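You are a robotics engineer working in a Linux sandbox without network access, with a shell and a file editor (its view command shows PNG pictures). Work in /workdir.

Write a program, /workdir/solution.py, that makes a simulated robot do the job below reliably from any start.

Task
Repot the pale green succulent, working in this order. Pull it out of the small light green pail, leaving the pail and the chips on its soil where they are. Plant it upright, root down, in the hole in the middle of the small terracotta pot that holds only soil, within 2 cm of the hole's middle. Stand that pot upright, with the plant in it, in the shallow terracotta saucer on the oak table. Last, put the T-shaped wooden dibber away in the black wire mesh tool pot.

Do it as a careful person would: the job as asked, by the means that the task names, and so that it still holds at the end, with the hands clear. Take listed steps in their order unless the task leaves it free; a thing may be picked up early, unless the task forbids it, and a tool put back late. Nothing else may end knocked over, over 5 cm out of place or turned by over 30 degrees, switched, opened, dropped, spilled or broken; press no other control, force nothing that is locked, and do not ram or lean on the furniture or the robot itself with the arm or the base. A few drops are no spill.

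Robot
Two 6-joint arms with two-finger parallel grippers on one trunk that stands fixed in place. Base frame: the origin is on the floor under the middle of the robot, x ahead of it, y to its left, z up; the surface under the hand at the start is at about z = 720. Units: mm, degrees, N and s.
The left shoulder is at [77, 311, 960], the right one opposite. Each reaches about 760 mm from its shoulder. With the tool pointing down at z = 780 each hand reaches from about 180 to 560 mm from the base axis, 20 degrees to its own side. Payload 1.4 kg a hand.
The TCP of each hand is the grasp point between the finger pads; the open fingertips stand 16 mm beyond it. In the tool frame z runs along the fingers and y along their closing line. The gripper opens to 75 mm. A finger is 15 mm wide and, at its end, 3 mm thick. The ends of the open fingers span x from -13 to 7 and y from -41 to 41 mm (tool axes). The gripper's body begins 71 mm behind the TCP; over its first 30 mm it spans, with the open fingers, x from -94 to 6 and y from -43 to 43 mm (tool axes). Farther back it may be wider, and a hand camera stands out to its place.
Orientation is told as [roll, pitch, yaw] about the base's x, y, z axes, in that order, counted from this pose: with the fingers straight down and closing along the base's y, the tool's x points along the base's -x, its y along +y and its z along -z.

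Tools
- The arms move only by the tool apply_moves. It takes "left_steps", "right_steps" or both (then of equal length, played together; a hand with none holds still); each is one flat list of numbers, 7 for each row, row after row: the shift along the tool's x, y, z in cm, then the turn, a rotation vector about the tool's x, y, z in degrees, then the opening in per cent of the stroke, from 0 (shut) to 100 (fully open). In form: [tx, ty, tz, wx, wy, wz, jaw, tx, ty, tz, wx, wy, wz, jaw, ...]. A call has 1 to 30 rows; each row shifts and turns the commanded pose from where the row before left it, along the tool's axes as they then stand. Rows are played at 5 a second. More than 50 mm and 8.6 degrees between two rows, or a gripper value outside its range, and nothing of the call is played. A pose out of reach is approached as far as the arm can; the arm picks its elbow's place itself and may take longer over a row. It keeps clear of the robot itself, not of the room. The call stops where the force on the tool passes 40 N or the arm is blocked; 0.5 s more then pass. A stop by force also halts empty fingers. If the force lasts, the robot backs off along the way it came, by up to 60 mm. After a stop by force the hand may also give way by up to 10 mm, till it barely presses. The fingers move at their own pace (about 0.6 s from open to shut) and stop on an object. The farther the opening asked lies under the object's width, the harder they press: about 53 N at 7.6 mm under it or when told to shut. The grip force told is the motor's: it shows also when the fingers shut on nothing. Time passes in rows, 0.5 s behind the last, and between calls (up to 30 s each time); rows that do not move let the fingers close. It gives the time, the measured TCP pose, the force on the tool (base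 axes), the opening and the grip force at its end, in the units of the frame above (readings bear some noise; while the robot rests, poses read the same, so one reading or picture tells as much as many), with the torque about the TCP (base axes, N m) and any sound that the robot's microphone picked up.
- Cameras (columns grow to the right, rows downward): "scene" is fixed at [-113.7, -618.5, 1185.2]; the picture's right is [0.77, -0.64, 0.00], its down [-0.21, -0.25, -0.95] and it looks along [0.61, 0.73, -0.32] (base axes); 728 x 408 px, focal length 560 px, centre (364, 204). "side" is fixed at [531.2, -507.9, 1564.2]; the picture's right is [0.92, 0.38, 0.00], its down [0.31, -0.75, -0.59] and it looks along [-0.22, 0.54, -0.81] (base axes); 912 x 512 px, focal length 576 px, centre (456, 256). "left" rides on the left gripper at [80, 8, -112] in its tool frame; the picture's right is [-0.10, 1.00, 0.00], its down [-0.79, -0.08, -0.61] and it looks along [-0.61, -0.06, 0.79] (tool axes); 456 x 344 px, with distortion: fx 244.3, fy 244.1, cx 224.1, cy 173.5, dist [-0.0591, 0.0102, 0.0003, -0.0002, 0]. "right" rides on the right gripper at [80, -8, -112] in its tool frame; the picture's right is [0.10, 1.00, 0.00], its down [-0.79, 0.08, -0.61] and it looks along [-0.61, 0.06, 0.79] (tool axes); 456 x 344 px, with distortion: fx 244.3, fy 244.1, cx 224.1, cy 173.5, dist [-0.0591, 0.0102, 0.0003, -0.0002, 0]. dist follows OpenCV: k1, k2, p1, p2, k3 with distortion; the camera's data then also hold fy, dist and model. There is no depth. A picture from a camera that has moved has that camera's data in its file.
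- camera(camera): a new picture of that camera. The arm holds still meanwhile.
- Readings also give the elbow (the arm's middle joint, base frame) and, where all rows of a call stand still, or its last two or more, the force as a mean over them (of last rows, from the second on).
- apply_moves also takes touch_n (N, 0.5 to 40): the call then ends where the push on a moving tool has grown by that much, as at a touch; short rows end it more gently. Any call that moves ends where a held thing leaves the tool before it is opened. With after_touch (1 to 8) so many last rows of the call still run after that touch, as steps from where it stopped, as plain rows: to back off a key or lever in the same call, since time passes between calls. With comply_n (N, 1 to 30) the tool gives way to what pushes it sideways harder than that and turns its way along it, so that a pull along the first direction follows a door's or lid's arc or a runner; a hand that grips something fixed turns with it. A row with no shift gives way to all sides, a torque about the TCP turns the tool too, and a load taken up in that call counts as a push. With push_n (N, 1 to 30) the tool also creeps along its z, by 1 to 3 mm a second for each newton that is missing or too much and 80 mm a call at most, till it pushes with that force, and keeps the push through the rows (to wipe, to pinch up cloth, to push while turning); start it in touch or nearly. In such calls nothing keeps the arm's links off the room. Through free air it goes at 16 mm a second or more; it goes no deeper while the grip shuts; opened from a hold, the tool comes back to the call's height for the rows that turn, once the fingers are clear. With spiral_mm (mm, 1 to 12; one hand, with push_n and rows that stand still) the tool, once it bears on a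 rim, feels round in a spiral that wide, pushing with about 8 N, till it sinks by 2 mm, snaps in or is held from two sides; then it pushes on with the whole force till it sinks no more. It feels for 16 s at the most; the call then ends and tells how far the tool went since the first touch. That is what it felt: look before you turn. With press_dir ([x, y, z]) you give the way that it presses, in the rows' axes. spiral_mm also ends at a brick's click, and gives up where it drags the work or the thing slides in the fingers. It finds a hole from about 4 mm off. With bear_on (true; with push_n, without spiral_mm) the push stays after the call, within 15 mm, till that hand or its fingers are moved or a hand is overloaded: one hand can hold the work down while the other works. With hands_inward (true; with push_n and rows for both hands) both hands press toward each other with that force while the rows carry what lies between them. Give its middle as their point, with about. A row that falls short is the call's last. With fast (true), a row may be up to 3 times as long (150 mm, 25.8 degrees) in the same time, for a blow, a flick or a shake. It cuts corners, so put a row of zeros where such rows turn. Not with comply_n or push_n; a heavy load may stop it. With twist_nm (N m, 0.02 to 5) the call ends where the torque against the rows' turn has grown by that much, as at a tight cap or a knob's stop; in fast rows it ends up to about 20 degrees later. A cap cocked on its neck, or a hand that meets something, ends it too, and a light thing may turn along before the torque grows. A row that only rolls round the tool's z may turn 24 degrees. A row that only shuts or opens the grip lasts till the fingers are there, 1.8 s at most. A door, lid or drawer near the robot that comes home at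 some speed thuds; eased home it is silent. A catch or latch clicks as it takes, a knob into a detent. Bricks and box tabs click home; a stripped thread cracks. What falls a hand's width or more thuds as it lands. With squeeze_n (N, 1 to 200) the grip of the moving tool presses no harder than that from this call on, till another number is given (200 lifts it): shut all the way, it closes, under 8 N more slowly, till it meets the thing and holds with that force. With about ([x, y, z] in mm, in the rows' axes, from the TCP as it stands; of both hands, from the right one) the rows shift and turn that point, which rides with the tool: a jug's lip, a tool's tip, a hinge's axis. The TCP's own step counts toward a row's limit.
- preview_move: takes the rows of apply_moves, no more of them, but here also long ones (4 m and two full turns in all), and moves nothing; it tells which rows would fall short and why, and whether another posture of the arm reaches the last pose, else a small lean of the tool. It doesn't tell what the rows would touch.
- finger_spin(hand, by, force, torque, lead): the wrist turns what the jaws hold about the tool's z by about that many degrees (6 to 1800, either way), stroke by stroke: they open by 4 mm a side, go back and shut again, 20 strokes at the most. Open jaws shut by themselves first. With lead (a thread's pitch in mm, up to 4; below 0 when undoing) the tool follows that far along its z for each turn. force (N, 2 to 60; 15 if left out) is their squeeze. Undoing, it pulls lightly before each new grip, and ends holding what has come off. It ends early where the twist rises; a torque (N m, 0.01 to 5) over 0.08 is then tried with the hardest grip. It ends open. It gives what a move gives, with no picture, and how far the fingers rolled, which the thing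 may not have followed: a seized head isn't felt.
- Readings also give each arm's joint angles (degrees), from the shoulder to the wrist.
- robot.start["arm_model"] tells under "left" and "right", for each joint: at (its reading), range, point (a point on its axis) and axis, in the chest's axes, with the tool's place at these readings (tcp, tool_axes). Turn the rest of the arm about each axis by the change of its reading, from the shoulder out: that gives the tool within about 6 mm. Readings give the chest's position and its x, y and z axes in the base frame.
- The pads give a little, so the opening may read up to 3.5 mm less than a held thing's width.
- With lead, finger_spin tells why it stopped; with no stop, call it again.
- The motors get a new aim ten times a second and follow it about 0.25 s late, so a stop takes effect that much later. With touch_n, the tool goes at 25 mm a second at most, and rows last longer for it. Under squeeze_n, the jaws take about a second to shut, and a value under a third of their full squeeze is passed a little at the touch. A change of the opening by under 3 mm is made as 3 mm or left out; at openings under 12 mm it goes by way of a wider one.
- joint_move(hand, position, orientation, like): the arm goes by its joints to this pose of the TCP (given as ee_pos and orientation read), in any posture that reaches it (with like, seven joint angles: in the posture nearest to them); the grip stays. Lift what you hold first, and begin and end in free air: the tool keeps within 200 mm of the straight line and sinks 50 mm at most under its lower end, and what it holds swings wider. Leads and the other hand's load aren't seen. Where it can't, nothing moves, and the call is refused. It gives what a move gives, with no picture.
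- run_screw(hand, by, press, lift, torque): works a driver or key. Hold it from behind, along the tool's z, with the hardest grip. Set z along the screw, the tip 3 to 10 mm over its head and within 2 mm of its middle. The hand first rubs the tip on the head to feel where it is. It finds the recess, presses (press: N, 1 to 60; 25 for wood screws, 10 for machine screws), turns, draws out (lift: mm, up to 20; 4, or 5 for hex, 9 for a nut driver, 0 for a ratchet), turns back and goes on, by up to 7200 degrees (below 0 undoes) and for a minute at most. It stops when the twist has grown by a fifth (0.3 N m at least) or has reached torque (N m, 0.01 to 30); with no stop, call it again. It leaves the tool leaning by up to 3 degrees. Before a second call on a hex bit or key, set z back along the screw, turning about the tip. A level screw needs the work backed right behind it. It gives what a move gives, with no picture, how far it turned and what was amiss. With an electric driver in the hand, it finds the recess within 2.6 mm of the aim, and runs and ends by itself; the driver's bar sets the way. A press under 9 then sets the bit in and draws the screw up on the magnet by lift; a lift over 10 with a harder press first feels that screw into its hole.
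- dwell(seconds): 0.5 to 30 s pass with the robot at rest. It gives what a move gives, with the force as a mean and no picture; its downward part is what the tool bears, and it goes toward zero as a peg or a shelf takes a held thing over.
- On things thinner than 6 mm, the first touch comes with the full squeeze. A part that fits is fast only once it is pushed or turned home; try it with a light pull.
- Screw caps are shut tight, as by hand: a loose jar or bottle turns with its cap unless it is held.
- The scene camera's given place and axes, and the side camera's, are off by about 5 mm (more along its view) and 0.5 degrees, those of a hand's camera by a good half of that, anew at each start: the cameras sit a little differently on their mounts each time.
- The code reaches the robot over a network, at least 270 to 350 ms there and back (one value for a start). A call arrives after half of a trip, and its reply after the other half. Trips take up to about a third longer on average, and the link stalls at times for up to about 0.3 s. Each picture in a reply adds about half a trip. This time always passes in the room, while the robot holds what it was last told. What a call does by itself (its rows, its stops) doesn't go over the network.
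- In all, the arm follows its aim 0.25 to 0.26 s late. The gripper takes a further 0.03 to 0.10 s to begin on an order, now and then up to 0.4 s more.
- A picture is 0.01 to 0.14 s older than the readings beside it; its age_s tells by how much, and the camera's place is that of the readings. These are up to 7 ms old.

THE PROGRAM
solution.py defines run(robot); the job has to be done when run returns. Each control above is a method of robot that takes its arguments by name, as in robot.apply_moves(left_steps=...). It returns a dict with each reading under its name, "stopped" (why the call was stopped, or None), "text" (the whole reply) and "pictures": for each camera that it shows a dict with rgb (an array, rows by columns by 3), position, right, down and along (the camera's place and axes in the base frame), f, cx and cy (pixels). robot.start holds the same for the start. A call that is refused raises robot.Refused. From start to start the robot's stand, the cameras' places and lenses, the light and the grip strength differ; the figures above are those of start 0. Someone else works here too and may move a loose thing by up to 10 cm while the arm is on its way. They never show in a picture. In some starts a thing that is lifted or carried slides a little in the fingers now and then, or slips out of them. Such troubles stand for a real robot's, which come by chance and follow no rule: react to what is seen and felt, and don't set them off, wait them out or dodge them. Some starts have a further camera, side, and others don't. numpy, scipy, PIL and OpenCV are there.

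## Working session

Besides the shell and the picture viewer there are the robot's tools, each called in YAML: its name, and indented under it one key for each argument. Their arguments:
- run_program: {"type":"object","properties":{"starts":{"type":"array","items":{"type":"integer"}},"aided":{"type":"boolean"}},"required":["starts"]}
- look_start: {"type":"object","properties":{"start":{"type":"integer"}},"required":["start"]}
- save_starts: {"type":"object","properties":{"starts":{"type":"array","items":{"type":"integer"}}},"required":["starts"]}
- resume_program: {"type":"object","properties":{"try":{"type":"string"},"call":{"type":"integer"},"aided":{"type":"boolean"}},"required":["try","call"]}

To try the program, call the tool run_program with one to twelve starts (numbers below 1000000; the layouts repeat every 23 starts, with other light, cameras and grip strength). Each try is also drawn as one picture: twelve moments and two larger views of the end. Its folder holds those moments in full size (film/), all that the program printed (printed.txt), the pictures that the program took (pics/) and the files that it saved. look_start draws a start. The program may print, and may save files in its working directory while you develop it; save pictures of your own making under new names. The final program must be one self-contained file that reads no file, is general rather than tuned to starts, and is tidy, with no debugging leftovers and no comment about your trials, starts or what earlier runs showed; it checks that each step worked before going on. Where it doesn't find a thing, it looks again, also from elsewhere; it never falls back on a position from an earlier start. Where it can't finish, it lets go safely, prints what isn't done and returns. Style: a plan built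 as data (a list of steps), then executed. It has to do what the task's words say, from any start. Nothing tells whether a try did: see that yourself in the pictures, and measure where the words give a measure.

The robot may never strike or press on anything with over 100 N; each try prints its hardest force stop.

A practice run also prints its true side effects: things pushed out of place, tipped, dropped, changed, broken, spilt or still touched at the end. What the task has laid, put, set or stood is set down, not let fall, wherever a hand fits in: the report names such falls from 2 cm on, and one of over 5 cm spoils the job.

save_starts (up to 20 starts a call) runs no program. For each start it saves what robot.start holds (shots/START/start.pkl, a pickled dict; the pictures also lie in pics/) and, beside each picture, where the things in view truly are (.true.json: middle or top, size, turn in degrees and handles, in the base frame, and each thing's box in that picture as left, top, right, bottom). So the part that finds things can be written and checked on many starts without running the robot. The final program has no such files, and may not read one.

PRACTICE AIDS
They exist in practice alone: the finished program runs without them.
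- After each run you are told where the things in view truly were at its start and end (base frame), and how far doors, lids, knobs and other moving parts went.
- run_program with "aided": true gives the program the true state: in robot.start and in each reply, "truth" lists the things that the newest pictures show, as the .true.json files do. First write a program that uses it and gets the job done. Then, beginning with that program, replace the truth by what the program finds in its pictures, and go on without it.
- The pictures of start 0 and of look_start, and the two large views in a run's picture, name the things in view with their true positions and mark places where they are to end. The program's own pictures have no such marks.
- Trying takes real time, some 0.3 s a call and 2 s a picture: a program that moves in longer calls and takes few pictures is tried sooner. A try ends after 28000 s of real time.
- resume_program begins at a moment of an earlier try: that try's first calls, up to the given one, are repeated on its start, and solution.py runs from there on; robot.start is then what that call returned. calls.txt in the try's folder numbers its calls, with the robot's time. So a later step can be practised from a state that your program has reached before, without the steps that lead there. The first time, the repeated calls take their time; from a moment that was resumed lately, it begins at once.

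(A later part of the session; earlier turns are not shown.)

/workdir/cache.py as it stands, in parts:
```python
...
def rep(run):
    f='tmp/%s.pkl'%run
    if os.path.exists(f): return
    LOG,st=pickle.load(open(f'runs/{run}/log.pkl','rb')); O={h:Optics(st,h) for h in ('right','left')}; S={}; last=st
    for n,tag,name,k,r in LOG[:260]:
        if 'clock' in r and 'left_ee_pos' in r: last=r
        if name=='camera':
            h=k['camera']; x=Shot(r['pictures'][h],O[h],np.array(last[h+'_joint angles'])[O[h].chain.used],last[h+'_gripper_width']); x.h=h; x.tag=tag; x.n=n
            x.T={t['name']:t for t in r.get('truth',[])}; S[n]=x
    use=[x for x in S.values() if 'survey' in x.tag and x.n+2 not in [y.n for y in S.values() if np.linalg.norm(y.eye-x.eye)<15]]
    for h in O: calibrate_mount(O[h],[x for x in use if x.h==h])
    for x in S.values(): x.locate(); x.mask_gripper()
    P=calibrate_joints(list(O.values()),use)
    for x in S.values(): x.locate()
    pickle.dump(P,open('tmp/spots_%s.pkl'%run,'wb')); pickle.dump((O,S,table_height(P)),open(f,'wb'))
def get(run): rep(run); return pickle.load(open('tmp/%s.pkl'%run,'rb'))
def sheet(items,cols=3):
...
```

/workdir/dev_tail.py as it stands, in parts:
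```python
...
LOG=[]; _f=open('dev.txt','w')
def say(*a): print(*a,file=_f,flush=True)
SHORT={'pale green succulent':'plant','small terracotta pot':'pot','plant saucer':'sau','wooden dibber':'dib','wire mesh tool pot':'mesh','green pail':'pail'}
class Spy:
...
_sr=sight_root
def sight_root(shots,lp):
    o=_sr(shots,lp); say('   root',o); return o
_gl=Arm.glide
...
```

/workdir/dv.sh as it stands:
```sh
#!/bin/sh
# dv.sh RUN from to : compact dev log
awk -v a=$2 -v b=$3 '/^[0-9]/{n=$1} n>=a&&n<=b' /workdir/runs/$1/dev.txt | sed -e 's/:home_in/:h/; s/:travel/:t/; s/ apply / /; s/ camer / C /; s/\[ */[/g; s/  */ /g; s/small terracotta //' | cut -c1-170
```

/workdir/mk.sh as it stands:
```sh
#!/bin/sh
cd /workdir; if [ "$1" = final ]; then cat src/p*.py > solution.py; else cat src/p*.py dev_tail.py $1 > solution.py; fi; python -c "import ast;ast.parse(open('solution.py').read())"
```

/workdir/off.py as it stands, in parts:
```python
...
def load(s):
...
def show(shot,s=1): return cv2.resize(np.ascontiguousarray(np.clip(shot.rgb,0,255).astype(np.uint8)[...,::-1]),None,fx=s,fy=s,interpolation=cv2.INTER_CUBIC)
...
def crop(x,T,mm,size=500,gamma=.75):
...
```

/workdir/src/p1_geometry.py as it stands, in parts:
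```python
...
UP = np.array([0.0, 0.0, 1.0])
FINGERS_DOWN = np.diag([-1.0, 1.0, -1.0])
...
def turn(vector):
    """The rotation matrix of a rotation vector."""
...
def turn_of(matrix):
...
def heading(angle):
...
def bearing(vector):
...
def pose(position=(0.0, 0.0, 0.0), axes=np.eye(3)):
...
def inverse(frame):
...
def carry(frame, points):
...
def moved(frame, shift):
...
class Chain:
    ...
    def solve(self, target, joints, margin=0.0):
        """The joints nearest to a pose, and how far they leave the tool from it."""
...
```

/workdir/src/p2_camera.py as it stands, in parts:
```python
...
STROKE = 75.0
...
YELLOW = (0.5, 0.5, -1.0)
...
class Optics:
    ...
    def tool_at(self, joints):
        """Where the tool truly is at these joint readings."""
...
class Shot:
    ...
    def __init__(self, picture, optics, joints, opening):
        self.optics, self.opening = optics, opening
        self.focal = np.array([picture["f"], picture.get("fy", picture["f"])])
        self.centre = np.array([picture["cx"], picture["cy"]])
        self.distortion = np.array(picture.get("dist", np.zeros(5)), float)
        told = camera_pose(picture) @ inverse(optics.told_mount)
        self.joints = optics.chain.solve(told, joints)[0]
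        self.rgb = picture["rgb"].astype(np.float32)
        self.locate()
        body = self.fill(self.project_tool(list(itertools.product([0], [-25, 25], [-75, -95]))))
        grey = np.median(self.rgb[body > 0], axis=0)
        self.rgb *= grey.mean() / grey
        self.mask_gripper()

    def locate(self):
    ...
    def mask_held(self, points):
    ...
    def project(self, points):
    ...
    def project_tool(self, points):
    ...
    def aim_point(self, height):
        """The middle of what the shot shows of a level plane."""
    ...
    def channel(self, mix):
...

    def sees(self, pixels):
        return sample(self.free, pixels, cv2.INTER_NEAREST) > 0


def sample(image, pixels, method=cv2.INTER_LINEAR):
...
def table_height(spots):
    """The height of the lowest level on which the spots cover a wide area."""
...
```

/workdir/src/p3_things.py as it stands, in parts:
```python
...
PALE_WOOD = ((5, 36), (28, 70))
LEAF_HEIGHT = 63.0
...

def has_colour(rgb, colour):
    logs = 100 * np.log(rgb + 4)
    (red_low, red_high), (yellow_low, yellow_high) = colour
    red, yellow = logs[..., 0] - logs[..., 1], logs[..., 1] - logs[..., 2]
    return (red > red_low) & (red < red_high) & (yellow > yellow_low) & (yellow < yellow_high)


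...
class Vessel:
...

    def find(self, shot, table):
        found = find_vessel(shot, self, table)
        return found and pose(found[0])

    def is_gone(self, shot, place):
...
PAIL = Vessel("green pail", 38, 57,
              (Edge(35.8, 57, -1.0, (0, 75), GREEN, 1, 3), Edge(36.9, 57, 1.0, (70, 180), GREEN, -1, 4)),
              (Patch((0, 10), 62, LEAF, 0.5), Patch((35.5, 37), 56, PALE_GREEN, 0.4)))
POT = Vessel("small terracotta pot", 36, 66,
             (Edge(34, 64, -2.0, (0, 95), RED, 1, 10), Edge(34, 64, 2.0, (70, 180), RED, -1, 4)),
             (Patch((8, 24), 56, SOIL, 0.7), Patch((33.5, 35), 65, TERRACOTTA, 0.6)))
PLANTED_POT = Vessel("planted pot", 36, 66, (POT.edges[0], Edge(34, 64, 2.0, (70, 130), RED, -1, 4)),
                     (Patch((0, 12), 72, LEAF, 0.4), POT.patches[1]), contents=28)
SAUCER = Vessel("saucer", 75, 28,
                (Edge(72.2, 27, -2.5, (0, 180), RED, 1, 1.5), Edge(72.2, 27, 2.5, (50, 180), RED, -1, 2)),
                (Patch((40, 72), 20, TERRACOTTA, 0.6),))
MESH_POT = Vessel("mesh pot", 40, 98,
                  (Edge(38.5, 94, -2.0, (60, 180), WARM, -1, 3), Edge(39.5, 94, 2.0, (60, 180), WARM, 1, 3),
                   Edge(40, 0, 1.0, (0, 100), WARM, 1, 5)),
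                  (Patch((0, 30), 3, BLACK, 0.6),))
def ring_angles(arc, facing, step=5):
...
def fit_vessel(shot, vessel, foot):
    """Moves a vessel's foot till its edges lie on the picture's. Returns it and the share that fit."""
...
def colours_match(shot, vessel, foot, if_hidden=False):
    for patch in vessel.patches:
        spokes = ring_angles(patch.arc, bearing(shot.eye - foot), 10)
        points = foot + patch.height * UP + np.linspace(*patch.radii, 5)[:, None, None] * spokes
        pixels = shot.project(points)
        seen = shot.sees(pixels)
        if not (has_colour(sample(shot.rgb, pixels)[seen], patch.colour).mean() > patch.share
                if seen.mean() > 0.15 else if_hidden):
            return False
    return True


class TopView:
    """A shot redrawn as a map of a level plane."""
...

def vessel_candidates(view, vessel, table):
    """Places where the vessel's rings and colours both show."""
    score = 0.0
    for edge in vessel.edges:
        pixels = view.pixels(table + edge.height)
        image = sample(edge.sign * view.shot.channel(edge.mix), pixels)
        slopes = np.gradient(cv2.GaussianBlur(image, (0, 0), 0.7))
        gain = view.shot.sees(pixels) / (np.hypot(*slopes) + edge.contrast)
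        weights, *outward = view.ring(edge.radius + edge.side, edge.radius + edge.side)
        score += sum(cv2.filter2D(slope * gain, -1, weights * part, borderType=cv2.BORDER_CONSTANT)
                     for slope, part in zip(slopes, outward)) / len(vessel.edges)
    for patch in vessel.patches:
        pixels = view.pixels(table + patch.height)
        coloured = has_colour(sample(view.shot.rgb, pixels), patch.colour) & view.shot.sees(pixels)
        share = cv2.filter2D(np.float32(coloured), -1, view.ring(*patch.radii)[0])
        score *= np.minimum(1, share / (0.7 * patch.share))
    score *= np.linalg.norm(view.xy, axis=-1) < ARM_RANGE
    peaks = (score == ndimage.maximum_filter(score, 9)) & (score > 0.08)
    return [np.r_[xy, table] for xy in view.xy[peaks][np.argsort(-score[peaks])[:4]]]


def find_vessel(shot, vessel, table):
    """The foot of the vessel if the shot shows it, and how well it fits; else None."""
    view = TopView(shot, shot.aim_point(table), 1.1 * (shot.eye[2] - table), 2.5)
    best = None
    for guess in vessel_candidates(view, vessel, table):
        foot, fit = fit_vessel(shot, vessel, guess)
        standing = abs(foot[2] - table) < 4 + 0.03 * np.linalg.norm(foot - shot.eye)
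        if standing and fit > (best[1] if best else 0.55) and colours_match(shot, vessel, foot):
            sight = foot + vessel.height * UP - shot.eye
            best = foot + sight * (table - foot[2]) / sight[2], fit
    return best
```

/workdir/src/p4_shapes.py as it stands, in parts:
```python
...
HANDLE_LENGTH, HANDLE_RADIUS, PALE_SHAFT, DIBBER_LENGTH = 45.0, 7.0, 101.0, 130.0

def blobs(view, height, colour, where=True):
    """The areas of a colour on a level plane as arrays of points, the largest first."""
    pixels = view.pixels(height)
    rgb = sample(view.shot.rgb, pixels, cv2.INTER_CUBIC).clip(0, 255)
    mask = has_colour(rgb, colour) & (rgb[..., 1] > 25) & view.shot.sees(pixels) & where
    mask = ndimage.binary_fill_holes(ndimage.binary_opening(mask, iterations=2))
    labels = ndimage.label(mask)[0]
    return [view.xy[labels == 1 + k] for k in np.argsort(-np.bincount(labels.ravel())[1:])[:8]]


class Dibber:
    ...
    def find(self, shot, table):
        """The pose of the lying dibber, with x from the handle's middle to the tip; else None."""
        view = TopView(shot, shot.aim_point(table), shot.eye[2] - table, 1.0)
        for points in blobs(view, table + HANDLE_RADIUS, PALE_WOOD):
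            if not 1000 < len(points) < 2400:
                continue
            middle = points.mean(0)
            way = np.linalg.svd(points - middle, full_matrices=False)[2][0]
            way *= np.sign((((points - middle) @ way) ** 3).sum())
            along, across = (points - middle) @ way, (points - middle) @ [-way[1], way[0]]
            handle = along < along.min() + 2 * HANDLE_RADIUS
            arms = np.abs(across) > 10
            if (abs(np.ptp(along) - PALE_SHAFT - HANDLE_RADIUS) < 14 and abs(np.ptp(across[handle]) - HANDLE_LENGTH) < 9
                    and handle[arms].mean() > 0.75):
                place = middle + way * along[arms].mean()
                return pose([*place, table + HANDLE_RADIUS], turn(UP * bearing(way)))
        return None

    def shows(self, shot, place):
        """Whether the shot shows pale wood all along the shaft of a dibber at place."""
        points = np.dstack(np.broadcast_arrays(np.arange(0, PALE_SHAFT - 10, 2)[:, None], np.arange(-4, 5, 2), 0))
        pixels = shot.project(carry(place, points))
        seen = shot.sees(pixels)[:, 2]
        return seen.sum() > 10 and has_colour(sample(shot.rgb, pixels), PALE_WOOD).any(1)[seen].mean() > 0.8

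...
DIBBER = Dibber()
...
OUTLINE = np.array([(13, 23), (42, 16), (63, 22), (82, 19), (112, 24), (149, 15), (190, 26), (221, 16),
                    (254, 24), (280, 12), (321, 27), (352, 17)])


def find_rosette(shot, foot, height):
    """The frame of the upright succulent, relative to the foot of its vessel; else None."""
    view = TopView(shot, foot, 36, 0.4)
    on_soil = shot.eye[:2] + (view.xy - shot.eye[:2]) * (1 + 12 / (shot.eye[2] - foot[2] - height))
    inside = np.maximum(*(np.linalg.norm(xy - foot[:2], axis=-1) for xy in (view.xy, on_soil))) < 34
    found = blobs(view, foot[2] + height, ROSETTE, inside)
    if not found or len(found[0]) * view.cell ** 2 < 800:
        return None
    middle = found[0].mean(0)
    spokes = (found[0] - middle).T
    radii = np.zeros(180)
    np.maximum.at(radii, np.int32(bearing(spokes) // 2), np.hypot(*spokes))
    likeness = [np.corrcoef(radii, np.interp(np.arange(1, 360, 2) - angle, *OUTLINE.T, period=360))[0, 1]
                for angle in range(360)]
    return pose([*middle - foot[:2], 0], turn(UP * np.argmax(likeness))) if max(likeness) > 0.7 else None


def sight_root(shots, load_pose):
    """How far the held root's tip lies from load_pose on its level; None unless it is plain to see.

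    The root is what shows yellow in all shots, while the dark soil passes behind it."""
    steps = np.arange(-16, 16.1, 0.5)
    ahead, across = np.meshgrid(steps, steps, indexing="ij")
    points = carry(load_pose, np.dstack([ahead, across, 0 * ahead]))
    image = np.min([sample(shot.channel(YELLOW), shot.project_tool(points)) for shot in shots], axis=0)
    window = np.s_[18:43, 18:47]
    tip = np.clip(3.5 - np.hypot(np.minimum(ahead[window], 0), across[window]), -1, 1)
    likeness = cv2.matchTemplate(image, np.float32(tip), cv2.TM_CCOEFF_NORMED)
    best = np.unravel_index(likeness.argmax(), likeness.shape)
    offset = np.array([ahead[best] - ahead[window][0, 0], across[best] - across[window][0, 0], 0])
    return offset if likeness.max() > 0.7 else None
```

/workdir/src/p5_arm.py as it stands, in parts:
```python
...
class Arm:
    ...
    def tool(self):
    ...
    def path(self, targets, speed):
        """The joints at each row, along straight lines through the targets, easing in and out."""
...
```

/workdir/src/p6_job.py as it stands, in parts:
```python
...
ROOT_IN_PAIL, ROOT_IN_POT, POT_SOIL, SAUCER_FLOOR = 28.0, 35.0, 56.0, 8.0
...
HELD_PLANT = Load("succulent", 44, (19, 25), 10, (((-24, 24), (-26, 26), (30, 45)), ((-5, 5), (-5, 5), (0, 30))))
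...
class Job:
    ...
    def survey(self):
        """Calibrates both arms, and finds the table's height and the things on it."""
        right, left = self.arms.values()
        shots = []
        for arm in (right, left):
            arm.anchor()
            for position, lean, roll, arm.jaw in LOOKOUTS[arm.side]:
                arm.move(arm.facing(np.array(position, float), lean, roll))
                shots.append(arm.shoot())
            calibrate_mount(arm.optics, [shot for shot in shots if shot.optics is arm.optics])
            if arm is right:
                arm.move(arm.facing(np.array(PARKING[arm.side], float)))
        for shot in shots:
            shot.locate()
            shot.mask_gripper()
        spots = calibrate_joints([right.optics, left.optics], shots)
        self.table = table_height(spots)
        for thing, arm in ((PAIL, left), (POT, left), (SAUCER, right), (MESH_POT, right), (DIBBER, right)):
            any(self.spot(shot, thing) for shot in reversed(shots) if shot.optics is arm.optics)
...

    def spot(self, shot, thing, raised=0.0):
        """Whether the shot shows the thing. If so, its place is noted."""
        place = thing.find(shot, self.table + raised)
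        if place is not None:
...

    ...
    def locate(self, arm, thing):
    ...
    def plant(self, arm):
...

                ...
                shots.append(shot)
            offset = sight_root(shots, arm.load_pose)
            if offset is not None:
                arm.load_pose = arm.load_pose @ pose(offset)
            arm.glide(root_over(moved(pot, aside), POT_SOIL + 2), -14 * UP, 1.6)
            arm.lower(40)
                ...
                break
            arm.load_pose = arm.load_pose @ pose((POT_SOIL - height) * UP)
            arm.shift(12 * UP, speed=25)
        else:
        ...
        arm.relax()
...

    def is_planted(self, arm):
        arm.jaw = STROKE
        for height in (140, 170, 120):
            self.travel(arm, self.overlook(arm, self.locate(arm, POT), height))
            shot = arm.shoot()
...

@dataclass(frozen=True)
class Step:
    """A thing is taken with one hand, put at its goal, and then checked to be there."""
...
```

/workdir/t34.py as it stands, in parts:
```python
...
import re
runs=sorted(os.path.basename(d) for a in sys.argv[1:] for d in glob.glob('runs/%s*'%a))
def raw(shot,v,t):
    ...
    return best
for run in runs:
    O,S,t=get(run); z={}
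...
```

```bash
cd /workdir && cat > t35.py <<'E'
from cache import *
for run,n,g in (('032_start3',102,[403.6,5.8,720]),('032_start9',74,[396.2,-1.8,720])):
    O,S,t=get(run); x=S[n]; t=720
    view=TopView(x,x.aim_point(t),1.1*(x.eye[2]-t),2.5); print(x.aim_point(t),x.eye,vessel_candidates(view,PLANTED_POT,t))
    for d in ([0,0,0],[4,0,0],[0,4,0],[-4,0,0],[0,-4,0],[15,0,0],[0,15,0]):
        f,fit=fit_vessel(x,PLANTED_POT,np.add(g,d)); print('  ',d,f,'%.2f'%fit,colours_match(x,PLANTED_POT,f))
sheet([('032_start6',(110,113,115)),('032_start0',(106,116,123))])
E
./dv.sh 032_start0 96 110 | cut -c1-90; ./dv.sh 032_start14 85 135 | grep "dibber:\(lower\|grip\)\|glide to\|choose\|TROU\|spot dib"| cut -c1-90; python t35.py
```

```text
96 take_dibber:h:t:move r t188 [471.6 -161.5 809.6] w74.9 f[-2 -1 2]
97 take_dibber:h:t:move r t189 [471.7 -161.9 809.6] w74.9 f[0 0 2]
98 take_dibber:h:shoot C r
 spot dibber [478.2 -188.2 729.4]
99 take_dibber:set_jaw r t191 [470.5 -162.2 808. ] w27.4 f[-2 0 1]
 glide to [474.7 -158.7 746.4]
100 take_dibber:_g r t195 [475.1 -158.2 761.7] w27.4 f[-1 0 0]
101 take_dibber:_g r t198 [476.1 -157.9 749.2] w27.4 f[-2 0 2]
102 take_dibber:_g r t200 [474.1 -159.9 775.1] w27.4 f[3 0 -2]
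103 take_dibber:_g r t202 [475.7 -158.5 761.9] w27.4 f[-3 0 1]
104 take_dibber:_g r t205 [475.7 -158.2 747.7] w27.4 f[-1 0 2]
105 take_dibber:shoot C r
 shows True
106 take_dibber:lower r t207 [475.9 -158.3 743.8] w27.4 f[-2 -1 2]
107 take_dibber:lower r t208 [476.2 -158. 741.2] w27.4 f[1 -1 2]
108 take_dibber:lower r t210 [478. -157.4 740.8] w27.0 f[-3 -1 4]
109 take_dibber:grip r t211 [478.4 -157.9 741.5] w27.4 f[-1 0 0]
110 take_dibber:grip r t214 [478.5 -157.7 741.7] w7.2 f[-1 -1 0]
 choose 0 room 35
 glide to [347.8 -49.9 779.5]
 choose 1 room 19
 spot dibber [428.4 -239.7 726.5]
 glide to [425.2 -210.1 743.5]
124 take_dibber:lower r t226 [427.1 -210.4 741. ] w27.0 f[0 -1 2]
125 take_dibber:lower r t228 [427.5 -210.1 740.2] w27.0 f[-4 -2 10]
126 take_dibber:lower r t229 [428.7 -209.2 740.4] w27.0 f[-3 -1 9]
127 take_dibber:grip r t230 [430.2 -210.2 741.7] w27.0 f[-1 1 0]
128 take_dibber:grip r t232 [434.9 -208.6 745.6] w0.0 f[-1 0 1]
129 take_dibber:grip r t234 [434.9 -208.6 745.6] w0.0 f[-2 0 2]
130 take_dibber:grip r t235 [434.8 -208.7 745.2] w27.0 f[-1 1 2]
 TROUBLE the fingers didn't get a good hold of the dibber
 choose 1 room 23
 spot dibber None
 spot dibber [439.7 -236.8 726.5]
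[415.8  19.9 720.0] [327.2 -69.5 865.8] [array([415.4,  17.0, 720.0]), array([397.9,   2.0, 720.0])]
   [0, 0, 0] [396.7   0.5 724.3] 0.74 False
   [4, 0, 0] [407.6   5.8 720.0] 0.00 False
   [0, 4, 0] [403.6   9.8 720.0] 0.00 False
   [-4, 0, 0] [397.0   0.9 723.6] 0.81 False
   [0, -4, 0] [397.4   1.3 723.0] 0.77 False
   [15, 0, 0] [418.6   5.8 720.0] 0.00 False
   [0, 15, 0] [403.6  20.8 720.0] 0.00 False
[406.1   8.1 720.0] [321.0 -79.1 862.1] [array([399.9,  -0.7, 720.0]), array([417.4,  14.3, 720.0]), array([382.4,   9.3, 720.0])]
   [0, 0, 0] [398.1  -4.0 723.6] 0.73 False
   [4, 0, 0] [398.0  -4.1 723.7] 0.77 False
   [0, 4, 0] [399.2  -2.2 721.5] 0.76 True
   [-4, 0, 0] [392.2  -1.8 720.0] 0.00 True
   [0, -4, 0] [396.2  -5.8 720.0] 0.00 True
   [15, 0, 0] [411.2  -1.8 720.0] 0.00 False
   [0, 15, 0] [396.2  13.2 720.0] 0.00 FalseTraceback (most recent call last):
  File "/workdir/t35.py", line 7, in <module>
    sheet([('032_start6',(110,113,115)),('032_start0',(106,116,123))])
    ~~~~~^^^^^^^^^^^^^^^^^^^^^^^^^^^^^^^^^^^^^^^^^^^^^^^^^^^^^^^^^^^^^
  File "/workdir/cache.py", line 25, in sheet
    im=show(S[n]); cv2.putText(im,'%s %d'%(run,n),(5,15),0,.5,(0,255,255)); out.append(im)
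            ~^^^
KeyError: 106
```

```bash
cd /workdir && python -c "
from cache import *
sheet([('032_start6',(110,113,115))])
O,S,t=get('032_start6'); x=S[113]
view = TopView(x, x.aim_point(t), x.eye[2] - t, 1.0)
for p in blobs(view,t+7,PALE_WOOD)[:4]: print(len(p),p.min(0),p.max(0))
"
```

```text
475 [428.8 -180.8] [443.8 -129.8]
284 [623.8 -117.8] [645.8 -96.8]
```

View /workdir/tmp/m1.png

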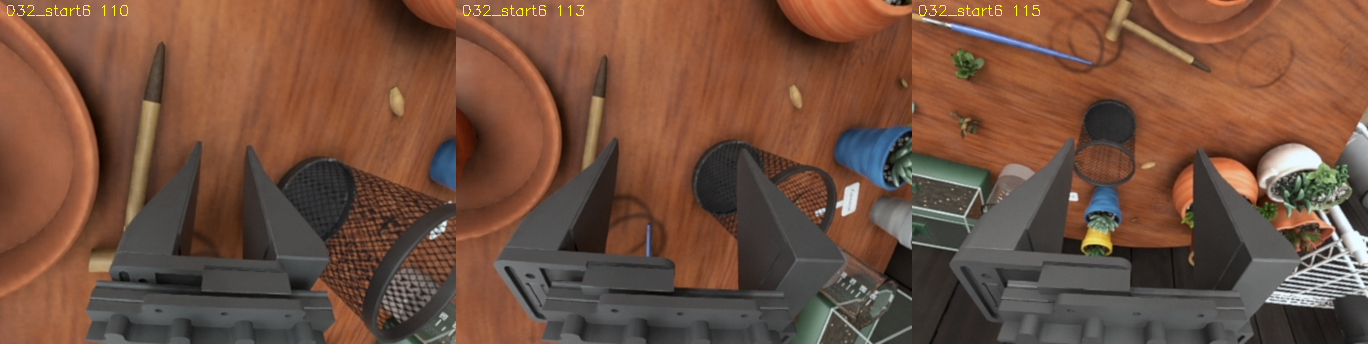

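```bash
cd /workdir && ./dv.sh 032_start6 114 121; python -c "
from cache import *
sheet([('032_start6',(117,119))],2)
O,S,t=get('032_start6'); x=S[117]
view = TopView(x, x.aim_point(t), x.eye[2] - t, 1.0)
for p in blobs(view,t+7,PALE_WOOD)[:4]: print(len(p),p.min(0),p.max(0))
"
```

```text
114 take_dibber:h:search:t:move r t226 [434.9 -202.8 935.9] w74.9 f[0 0 -1]
115 take_dibber:h:search:shoot C r
 spot dibber [425.9 -229.6 726.3]
 TROUBLE the dibber has been moved
 choose 8 room 11
116 take_dibber:h:t:move r t232 [430.1 -209.4 805.4] w74.9 f[0 1 1]
117 take_dibber:h:shoot C r
 spot dibber None
118 take_dibber:h:search:t:move r t238 [377.8 -237.8 937.5] w74.9 f[3 0 0]
119 take_dibber:h:search:shoot C r
 spot dibber [424.5 -229.3 726.3]
120 take_dibber:h:t:move r t244 [429. -210.3 804.2] w74.9 f[1 -1 1]
121 take_dibber:h:shoot C r
 spot dibber None
817 [418.2 -224.8] [438.2 -128.8]
367 [397.2 -240.8] [442.2 -227.8]
218 [254.2 -47.8] [265.2 -18.8]
29 [244.2 -12.8] [248.2  -4.8]
```

View /workdir/tmp/m1.png

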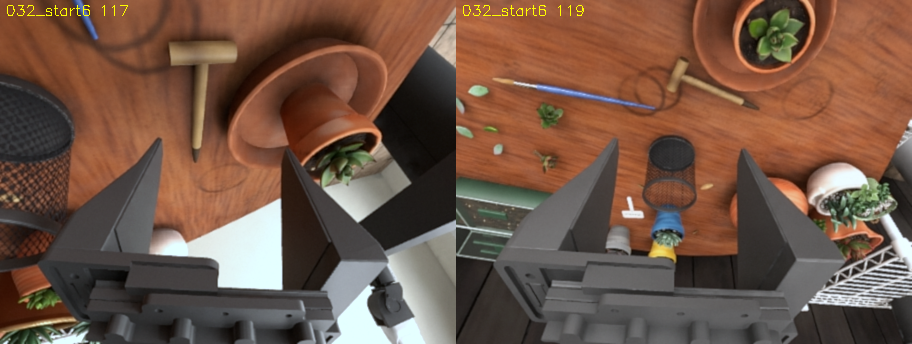

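```bash
cd /workdir && cat > t36.py <<'E'
from cache import *
exec(open('t34.py').read().split('for run in runs')[0].split('\n',3)[3])
runs=sorted(os.path.basename(d) for a in sys.argv[1:] for d in glob.glob('runs/%s*'%a))
R=[]
for run in runs:
    O,S,t=get(run); LOG,st=pickle.load(open(f'runs/{run}/log.pkl','rb'))
    pa=[x for x in S.values() if x.tag=='pull_plant:home_in:shoot']; po=[x for x in S.values() if x.tag=='plant:home_in:shoot'][:2]
    if len(po)<2: continue
    t=np.median([b[0][2] for x in S.values() if 'survey' in x.tag for v in (PAIL,POT,SAUCER,MESH_POT) for b in [raw(x,v,t)] if b])
    p0=PAIL.find(pa[0],t); ros=find_rosette(pa[0],p0[:3,3],LEAF_HEIGHT); pail=pose(fit_vessel(pa[-1],PAIL,PAIL.find(pa[-1],t)[:3,3])[0]-1.2*UP)
    g=[r for n,tag,name,k,r in LOG if tag=='pull_plant:grip'][-1]; o=O['left']
    j=o.chain.solve(pose(g['left_ee_pos'],Rotation.from_euler('xyz',g['left_orientation'],degrees=True).as_matrix()@FINGERS_DOWN),pa[-1].joints)[0]
    lp=inverse(o.tool_at(j))@pail@ros@pose([-1.5,-1.5,ROOT_IN_PAIL+1])
    for x in po:
        for box in HELD_PLANT.boxes: x.mask_held(carry(lp,list(itertools.product(*box))))
    off=sight_root(po,lp); x=po[1]
    T=x.T['pale green succulent']; H=x.T['small terracotta pot']['centre']
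    root=np.array(T['centre'])+4.0*heading(T['yaw']-120)-25*UP
    F=x.tool@lp; A=F[:3,:3].T; true=A@(root-[H[0],H[1],720])
    g=F[:3,3].copy(); g[2]=t; b=raw(x,POT,t) or fit_vessel(x,POT,g); own=b[0]; sight=own+66*UP-x.eye; snap=own+sight*(t-own[2])/sight[2]
    if off is None: print(run,'no root'); continue
    r=carry(F,off); e=[A@(r-own)-true,A@(r-snap)-true]; R.append(np.r_[e[0],e[1],off[:2]])
    print(run,'off',off[:2],'own',e[0],'snap',e[1],'tilt',T['tilt'],'tries',sum(y.tag=='plant:home_in:shoot' for y in S.values())//2)
R=np.array(R); print(R.mean(0),R.std(0))
E
python t36.py 030 031 032
```

```text
030_start0 off [ -2.0   1.5] own [ -2.2   0.1   2.2] snap [ -2.8   0.1   2.8] tilt 1 tries 1
031_start0 off [  0.0   2.5] own [ -0.6   0.3   2.0] snap [ -1.6   0.3   3.0] tilt 1 tries 1
031_start1 off [ -0.5   4.0] own [ -0.3   0.9   1.6] snap [ -0.9   0.9   2.2] tilt 5 tries 1
031_start6 off [ -1.5   2.5] own [  0.2  -0.1   1.4] snap [ -0.8  -0.1   2.3] tilt 1 tries 1
032_start0 off [  0.0   1.5] own [ -1.2  -0.6   2.6] snap [ -1.4  -0.6   2.8] tilt 0 tries 2
032_start12 off [  0.0   2.0] own [  0.8  -0.3   0.7] snap [ -1.6  -0.2   3.3] tilt 2 tries 19Traceback (most recent call last):
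  File "/workdir/t36.py", line 10, in <module>
    p0=PAIL.find(pa[0],t); ros=find_rosette(pa[0],p0[:3,3],LEAF_HEIGHT); pail=pose(fit_vessel(pa[-1],PAIL,PAIL.find(pa[-1],t)[:3,3])[0]-1.2*UP)
                                                                                                          ~~~~~~~~~~~~~~~~~~~^^^^^^
TypeError: 'NoneType' object is not subscriptable
```

```bash
cd /workdir && python - <<'E'
def sub(f,a,b):
    s=open(f).read(); assert s.count(a)==1,(f,a,s.count(a)); open(f,'w').write(s.replace(a,b))
f='src/p2_camera.py'
sub(f,'''        self.rgb *= grey.mean() / grey
''','''        self.rgb *= grey.mean() / grey
        self.full_red = 255 * grey.mean() / grey[0]
''')
sub(f,'''    def sees(self, pixels):
''','''    def has_colour(self, pixels, colour, method=cv2.INTER_LINEAR):
        """Which pixels have a colour. Overexposed ones may be redder than they show."""
        rgb = sample(self.rgb, pixels, method).clip(0)
        red, green, blue = np.moveaxis(100 * np.log(rgb + 4), -1, 0)
        (red_low, red_high), (yellow_low, yellow_high) = colour
        return (((red - green > red_low) | (rgb[..., 0] > 0.98 * self.full_red)) & (red - green < red_high)
                & (green - blue > yellow_low) & (green - blue < yellow_high))

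    def sees(self, pixels):
''')
f='src/p3_things.py'
s=open(f).read(); i=s.index('def has_colour'); j=s.index('@dataclass(frozen=True)\nclass Edge'); s=s[:i]+s[j:]
s=s.replace("has_colour(sample(shot.rgb, pixels)[seen], patch.colour).mean()","shot.has_colour(pixels, patch.colour)[seen].mean()")
s=s.replace("has_colour(sample(view.shot.rgb, pixels), patch.colour)","view.shot.has_colour(pixels, patch.colour)")
i=s.index('def find_vessel')
s=s[:i]+'''def find_vessel(shot, vessel, table, expected=None):
    """The foot of the vessel if the shot shows it, else None. Where it is expected, its outline will do."""
    def as_expected(xy):
        return expected is not None and np.linalg.norm(xy - expected[:2, 3], axis=-1) < 12

    view = TopView(shot, shot.aim_point(table), 1.1 * (shot.eye[2] - table), 2.5)
    best, best_fit = None, 0.55
    for guess in vessel_candidates(view, vessel, table, as_expected(view.xy)):
        foot, fit = fit_vessel(shot, vessel, guess)
        standing = abs(foot[2] - table) < 5 + 0.03 * np.linalg.norm(foot - shot.eye)
        if standing and fit > best_fit and (as_expected(foot[:2]) or colours_match(shot, vessel, foot)):
            best, best_fit = foot, fit
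    return best


'''
open(f,'w').write(s)
sub(f,'''def vessel_candidates(view, vessel, table):
    """Places where the vessel's rings and colours both show."""''','''def vessel_candidates(view, vessel, table, any_colour):
    """Places where the vessel's rings and colours both show."""''')
sub(f,"score *= np.minimum(1, share / (0.7 * patch.share))","score *= np.clip(share / (0.7 * patch.share), any_colour, 1)")
sub(f,'''    def find(self, shot, table):
        found = find_vessel(shot, self, table)
        return found and pose(found[0])
''','''    def find(self, shot, table, expected):
        """The vessel's pose, moved along the line of sight till it stands on the table; else None."""
        foot = find_vessel(shot, self, table, expected)
        if foot is None:
            return None
        sight = foot + self.height * UP - shot.eye
        return pose(foot + sight * (table - foot[2]) / sight[2])
''')
f='src/p4_shapes.py'
sub(f,'''def blobs(view, height, colour, where=True):
    """The areas of a colour on a level plane as arrays of points, the largest first."""
    pixels = view.pixels(height)
    rgb = sample(view.shot.rgb, pixels, cv2.INTER_CUBIC).clip(0, 255)
    mask = has_colour(rgb, colour) & (rgb[..., 1] > 25) & view.shot.sees(pixels) & where
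    mask = ndimage.binary_fill_holes(ndimage.binary_opening(mask, iterations=2))
    labels = ndimage.label(mask)[0]
''','''def blobs(view, height, colour, where=True, gap=0):
    """The areas of a colour on a level plane as arrays of points, the largest first.

    Areas that are no more than gap cells apart count as one."""
    pixels, shot = view.pixels(height), view.shot
    lit = sample(shot.rgb, pixels)[..., 1] > 25
    mask = shot.has_colour(pixels, colour, cv2.INTER_CUBIC) & lit & shot.sees(pixels) & where
    mask = ndimage.binary_fill_holes(ndimage.binary_opening(mask, iterations=2))
    labels = ndimage.label(ndimage.maximum_filter(mask, gap + 1))[0] * mask
''')
sub(f,"def find(self, shot, table):","def find(self, shot, table, _expected):")
sub(f,"blobs(view, table + HANDLE_RADIUS, PALE_WOOD):","blobs(view, table + HANDLE_RADIUS, PALE_WOOD, gap=6):")
sub(f,"has_colour(sample(shot.rgb, pixels), PALE_WOOD)","shot.has_colour(pixels, PALE_WOOD)")
s=open(f).read(); i=s.index('def sight_root')
s=s[:i]+'''def sight_root(shots, load_pose):
    """The held succulent's pose in the hand, from where its root's tip shows; None unless that is plain.

    The plant can swing between the fingertips and shift along their closing line. The root is what
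    shows yellow in all shots, while the dark soil passes behind it."""
    swings, shifts = np.arange(-36, 24, 0.6), np.arange(-14, 14.1, 0.5)
    poses = [pose(PINCH, turn([0, -swing, 0])) @ pose(-PINCH) @ load_pose for swing in swings]
    tips = np.array(poses)[:, None, :3, 3] + shifts[:, None] * [0, 1, 0]
    image = np.min([sample(shot.channel(YELLOW), shot.project_tool(tips)) for shot in shots], axis=0)
    beyond, beside = np.mgrid[-14:11, -14:15]
    tip = np.clip(3.5 - 0.5 * np.hypot(np.minimum(beyond, 0), beside), -1, 1)
    likeness = cv2.matchTemplate(image, np.float32(tip), cv2.TM_CCOEFF_NORMED)
    row, column = np.unravel_index(likeness.argmax(), likeness.shape)
    return moved(poses[row + 14], [0, shifts[column + 14], 0]) if likeness.max() > 0.7 else None


'''
open(f,'w').write(s)
sub(f,'''def find_rosette(''','''# Where the fingers pinch the succulent, in the tool frame.
PINCH = np.array([-3.0, 0.0, 13.0])


def find_rosette(''')
sub(f,'''(352, 17)])


#''','''(352, 17)])

#''')
f='src/p6_job.py'
sub(f,'''        self.table = table_height(spots)
''','''        level = table_height(spots)
        feet = [find_vessel(shot, vessel, level) for shot in shots for vessel in (PAIL, POT, SAUCER, MESH_POT)]
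        self.table = np.median([level] + [foot[2] for foot in feet if foot is not None])
''')
sub(f,"thing.find(shot, self.table + raised)","thing.find(shot, self.table + raised, self.places.get(thing))")
sub(f,'''            offset = sight_root(shots, arm.load_pose)
            if offset is not None:
                arm.load_pose = arm.load_pose @ pose(offset)
''','''            sighted = sight_root(shots, arm.load_pose)
            if sighted is not None:
                arm.load_pose = sighted
''')
sub(f,'''            arm.load_pose = arm.load_pose @ pose((POT_SOIL - height) * UP)
''','')
sub(f,'''        arm.jaw = STROKE
        for height in (140, 170, 120):
''','''        arm.jaw, self.places[PLANTED_POT] = STROKE, self.locate(arm, POT)
        for height in (140, 170, 120):
''')
sub('dev_tail.py',"o=_sr(shots,lp); say('   root',o); return o","o=_sr(shots,lp); d=None if o is None else inverse(lp)@o; say('   root',None if o is None else (d[:3,3],turn_of(d[:3,:3]))); return o")
E
rm tmp/03*.pkl; python cache.py 030 031 032
cat > t36.py <<'E'
from cache import *
runs=sorted(os.path.basename(d) for a in sys.argv[1:] for d in glob.glob('runs/%s*'%a))
R=[]
for run in runs:
    O,S,t=get(run); LOG,st=pickle.load(open(f'runs/{run}/log.pkl','rb'))
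    pa=[x for x in S.values() if x.tag=='pull_plant:home_in:shoot']; PO=[x for x in S.values() if x.tag=='plant:home_in:shoot']; po=PO[:2]
    if len(po)<2: continue
    F={v:[(x,find_vessel(x,v,t)) for x in S.values() if 'survey' in x.tag] for v in (PAIL,POT,SAUCER,MESH_POT)}
    t=np.median([f[2] for v in F for x,f in F[v] if f is not None]); cnt=[sum(f is not None for x,f in F[v]) for v in F]
    pr={v:pose(np.median([f for x,f in F[v] if f is not None],0)) for v in F}
    p0=PAIL.find(pa[0],t,pr[PAIL]); ros=find_rosette(pa[0],p0[:3,3],LEAF_HEIGHT); pail=pose(fit_vessel(pa[-1],PAIL,PAIL.find(pa[-1],t,p0)[:3,3])[0]-1.2*UP)
    g=[r for n,tag,name,k,r in LOG if tag=='pull_plant:grip'][-1]; o=O['left']
    j=o.chain.solve(pose(g['left_ee_pos'],Rotation.from_euler('xyz',g['left_orientation'],degrees=True).as_matrix()@FINGERS_DOWN),pa[-1].joints)[0]
    lp=inverse(o.tool_at(j))@pail@ros@pose([-.5,.7,ROOT_IN_PAIL-1])
    for x in PO:
        for box in HELD_PLANT.boxes: x.mask_held(carry(lp,list(itertools.product(*box))))
    new=sight_root(po,lp); x=po[1]
    T=x.T['pale green succulent']; H=x.T['small terracotta pot']['centre']
    root=np.array(T['centre'])+4.0*heading(T['yaw']-120)-25*UP
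    A=(x.tool@lp)[:3,:3].T; true=A@(root-[H[0],H[1],720])
    own=find_vessel(x,POT,t,pr[POT]); snap=POT.find(x,t,pr[POT])[:3,3]
    if new is None: print(run,'no root'); continue
    off=(inverse(lp)@new)[:3,3]; r=(x.tool@new)[:3,3]; e=[A@(r-own)-true,A@(r-snap)-true]; R.append(np.r_[e[0],e[1],off[:2]])
    print(run,cnt,'off',off[:2],'own',e[0],'snap',e[1],'tilt',T['tilt'],'tries',len(PO)//2)
    if run=='032_start12':
        for k in (2,4,6):
            new=sight_root(PO[k:k+2],new); print('   ',turn_of((PO[k].tool@new)[:3,:3]@(x.tool@lp)[:3,:3].T),PO[k].T['pale green succulent']['tilt'])
R=np.array(R); print(R.mean(0),R.std(0))
E
python t36.py 030 031 032
```

```text
030_start0 [8, 10, 10, 8] off [ -3.0  -0.5] own [ -2.1   0.3   1.0] snap [ -2.8   0.3   1.7] tilt 1 tries 1
031_start0 [8, 10, 10, 8] off [ -1.3   0.5] own [ -0.8   0.4   0.2] snap [ -1.9   0.5   1.3] tilt 1 tries 1
031_start1 [10, 11, 7, 7] off [ -1.3   2.0] own [  0.1   1.0  -0.1] snap [ -0.6   1.0   0.6] tilt 5 tries 1
031_start6 [7, 10, 10, 10] off [ -2.8   0.5] own [ -0.1  -0.0   0.0] snap [ -1.2   0.1   1.1] tilt 1 tries 1
032_start0 [8, 10, 10, 8] off [ -0.8  -0.5] own [ -1.0  -0.4   0.8] snap [ -1.2  -0.4   1.0] tilt 0 tries 2
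032_start12 [10, 10, 9, 8] off [  0.0   0.0] own [  1.9  -0.1  -1.3] snap [ -0.7   0.0   1.3] tilt 2 tries 19
    [  9.4   7.9  -0.2] 12
    [ 17.0  14.0   0.1] 25
    [ 18.3  15.0  -0.1] 27
032_start13 [9, 3, 9, 7] off [ -0.9  -1.0] own [  0.9   0.4  -0.3] snap [  0.2   0.5   0.5] tilt 1 tries 5
032_start14 [10, 11, 8, 8] off [ -3.3   0.5] own [ -0.3  -0.3   0.4] snap [ -2.5  -0.1   2.6] tilt 1 tries 4
032_start3 [7, 10, 10, 9] off [ -3.8   1.0] own [ -1.2   0.5   0.8] snap [ -3.3   0.6   2.9] tilt 1 tries 3
032_start6 [7, 10, 10, 10] off [ -0.9  -0.0] own [ -0.1  -0.2   0.0] snap [ -1.2  -0.1   1.1] tilt 1 tries 2
032_start7 [9, 11, 7, 8] off [ -2.5  -1.5] own [ -0.7  -1.0   0.6] snap [ -2.2  -0.8   2.1] tilt 1 tries 1
032_start9 [7, 9, 10, 9] off [  1.3   1.5] own [ -0.2   2.2   0.2] snap [ -3.7   2.4   3.9] tilt 5 tries 2
[ -0.3   0.2   0.2  -1.8   0.3   1.7  -1.6   0.2] [  1.0   0.8   0.6   1.1   0.8   1.0   1.4   1.0]
```

```bash
cd /workdir
cat > t37.py <<'E'
from cache import *
runs=sorted(os.path.basename(d) for a in sys.argv[1:] for d in glob.glob('runs/%s*'%a))
def shares(shot,v,foot):
    o=[]
    for patch in v.patches:
        spokes = ring_angles(patch.arc, bearing(shot.eye - foot), 10)
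        px=shot.project(foot + patch.height * UP + np.linspace(*patch.radii, 5)[:, None, None] * spokes); seen=shot.sees(px)
        o.append(shot.has_colour(px,patch.colour)[seen].mean() if seen.mean()>.6 else np.nan)
    return o
np.set_printoptions(formatter={'float':'{:.2f}'.format})
import warnings; warnings.simplefilter('ignore')
for run in runs:
    O,S,t=get(run); X=[x for x in S.values() if 'survey' in x.tag]; row=[]
    for v in (PAIL,POT,SAUCER,MESH_POT):
        F=[find_vessel(x,v,720) for x in X]; F=[f for f in F if f is not None]
        if not F: row.append(v.name+' NONE'); continue
        c=np.median(F,0); M=[]
        for x in X:
            f,fit=fit_vessel(x,v,c); s=shares(x,v,f)
            if not np.isnan(s).any(): M.append([fit]+s)
        row.append('%d/%d %s'%(len(F),len(M),np.nanmedian(M,0)))
    print(run,*row,'dib',sum(DIBBER.find(x,720,None) is not None for x in X))
E
python t37.py 032 030_start1
```

```text
030_start1 10/10 [0.78 1.00 0.71] 11/9 [1.00 0.99 0.98] 7/4 [0.79 1.00] 7/7 [0.91 1.00] dib 7
032_start0 8/10 [0.85 1.00 0.76] 10/10 [1.00 0.99 0.99] 10/7 [0.85 1.00] 8/8 [0.76 1.00] dib 7
032_start12 10/10 [0.74 0.98 0.76] 10/10 [1.00 0.98 0.97] 9/5 [0.78 1.00] 8/8 [0.75 1.00] dib 7
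032_start13 8/8 [0.64 0.99 0.74] 3/9 [0.99 0.95 0.51] 9/3 [0.78 1.00] 7/6 [0.88 1.00] dib 2
032_start14 10/10 [0.78 1.00 0.78] 11/9 [1.00 0.99 0.96] 8/5 [0.79 1.00] 8/6 [0.93 1.00] dib 7
032_start3 6/8 [0.71 0.99 0.68] 10/10 [1.00 0.97 0.86] 10/7 [0.84 1.00] 9/9 [0.75 1.00] dib 6
032_start6 7/8 [0.80 1.00 0.69] 10/10 [1.00 0.98 0.94] 10/7 [0.88 1.00] 10/9 [0.75 1.00] dib 6
032_start7 9/10 [0.77 1.00 0.76] 11/9 [1.00 0.98 0.99] 7/4 [0.78 1.00] 8/8 [0.86 1.00] dib 7
032_start9 7/7 [0.78 1.00 0.66] 9/9 [1.00 0.98 0.75] 10/8 [0.83 1.00] 9/9 [0.84 1.00] dib 8
```

```bash
cd /workdir && cat > t38.py <<'E'
from cache import *
out=[]
for run,c in (('032_start13',[427,-190,727]),('032_start9',[477,-190,727])):
    O,S,t=get(run); X=[x for x in S.values() if 'survey' in x.tag]
    for x in X[:6]:
        P=np.array(c)+np.arange(10,90,8)[:,None]*[0,1,0]; 
        view = TopView(x, x.aim_point(720), x.eye[2] - 720, 1.0)
        B=[p for p in blobs(view,727,PALE_WOOD,gap=6) if np.linalg.norm(p.mean(0)-c[:2]-[0,35])<60]
        im,pr=crop(x,np.add(c,[0,50,0]),90,200,1); 
        m=im.copy()
        for p in B:
            for u in pr(np.c_[p,np.full(len(p),727)]).astype(int): cv2.circle(m,tuple(u.tolist()),1,(255,0,0),-1)
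        out.append(np.vstack([im,m])); print(run,x.n,[len(p) for p in B],DIBBER.find(x,720,None) is not None)
cv2.imwrite('tmp/m1.png',np.vstack([np.hstack(out[:6]),np.hstack(out[6:])]))
E
python t38.py
```

```text
032_start13 3 [1313] False
032_start13 5 [237] False
032_start13 7 [1192] False
032_start13 9 [1213] False
032_start13 11 [211] False
032_start13 13 [1203] False
032_start9 3 [1533] True
032_start9 5 [1785] True
032_start9 7 [1297] True
032_start9 9 [1606] True
032_start9 11 [1416] True
032_start9 13 [1648] True
```

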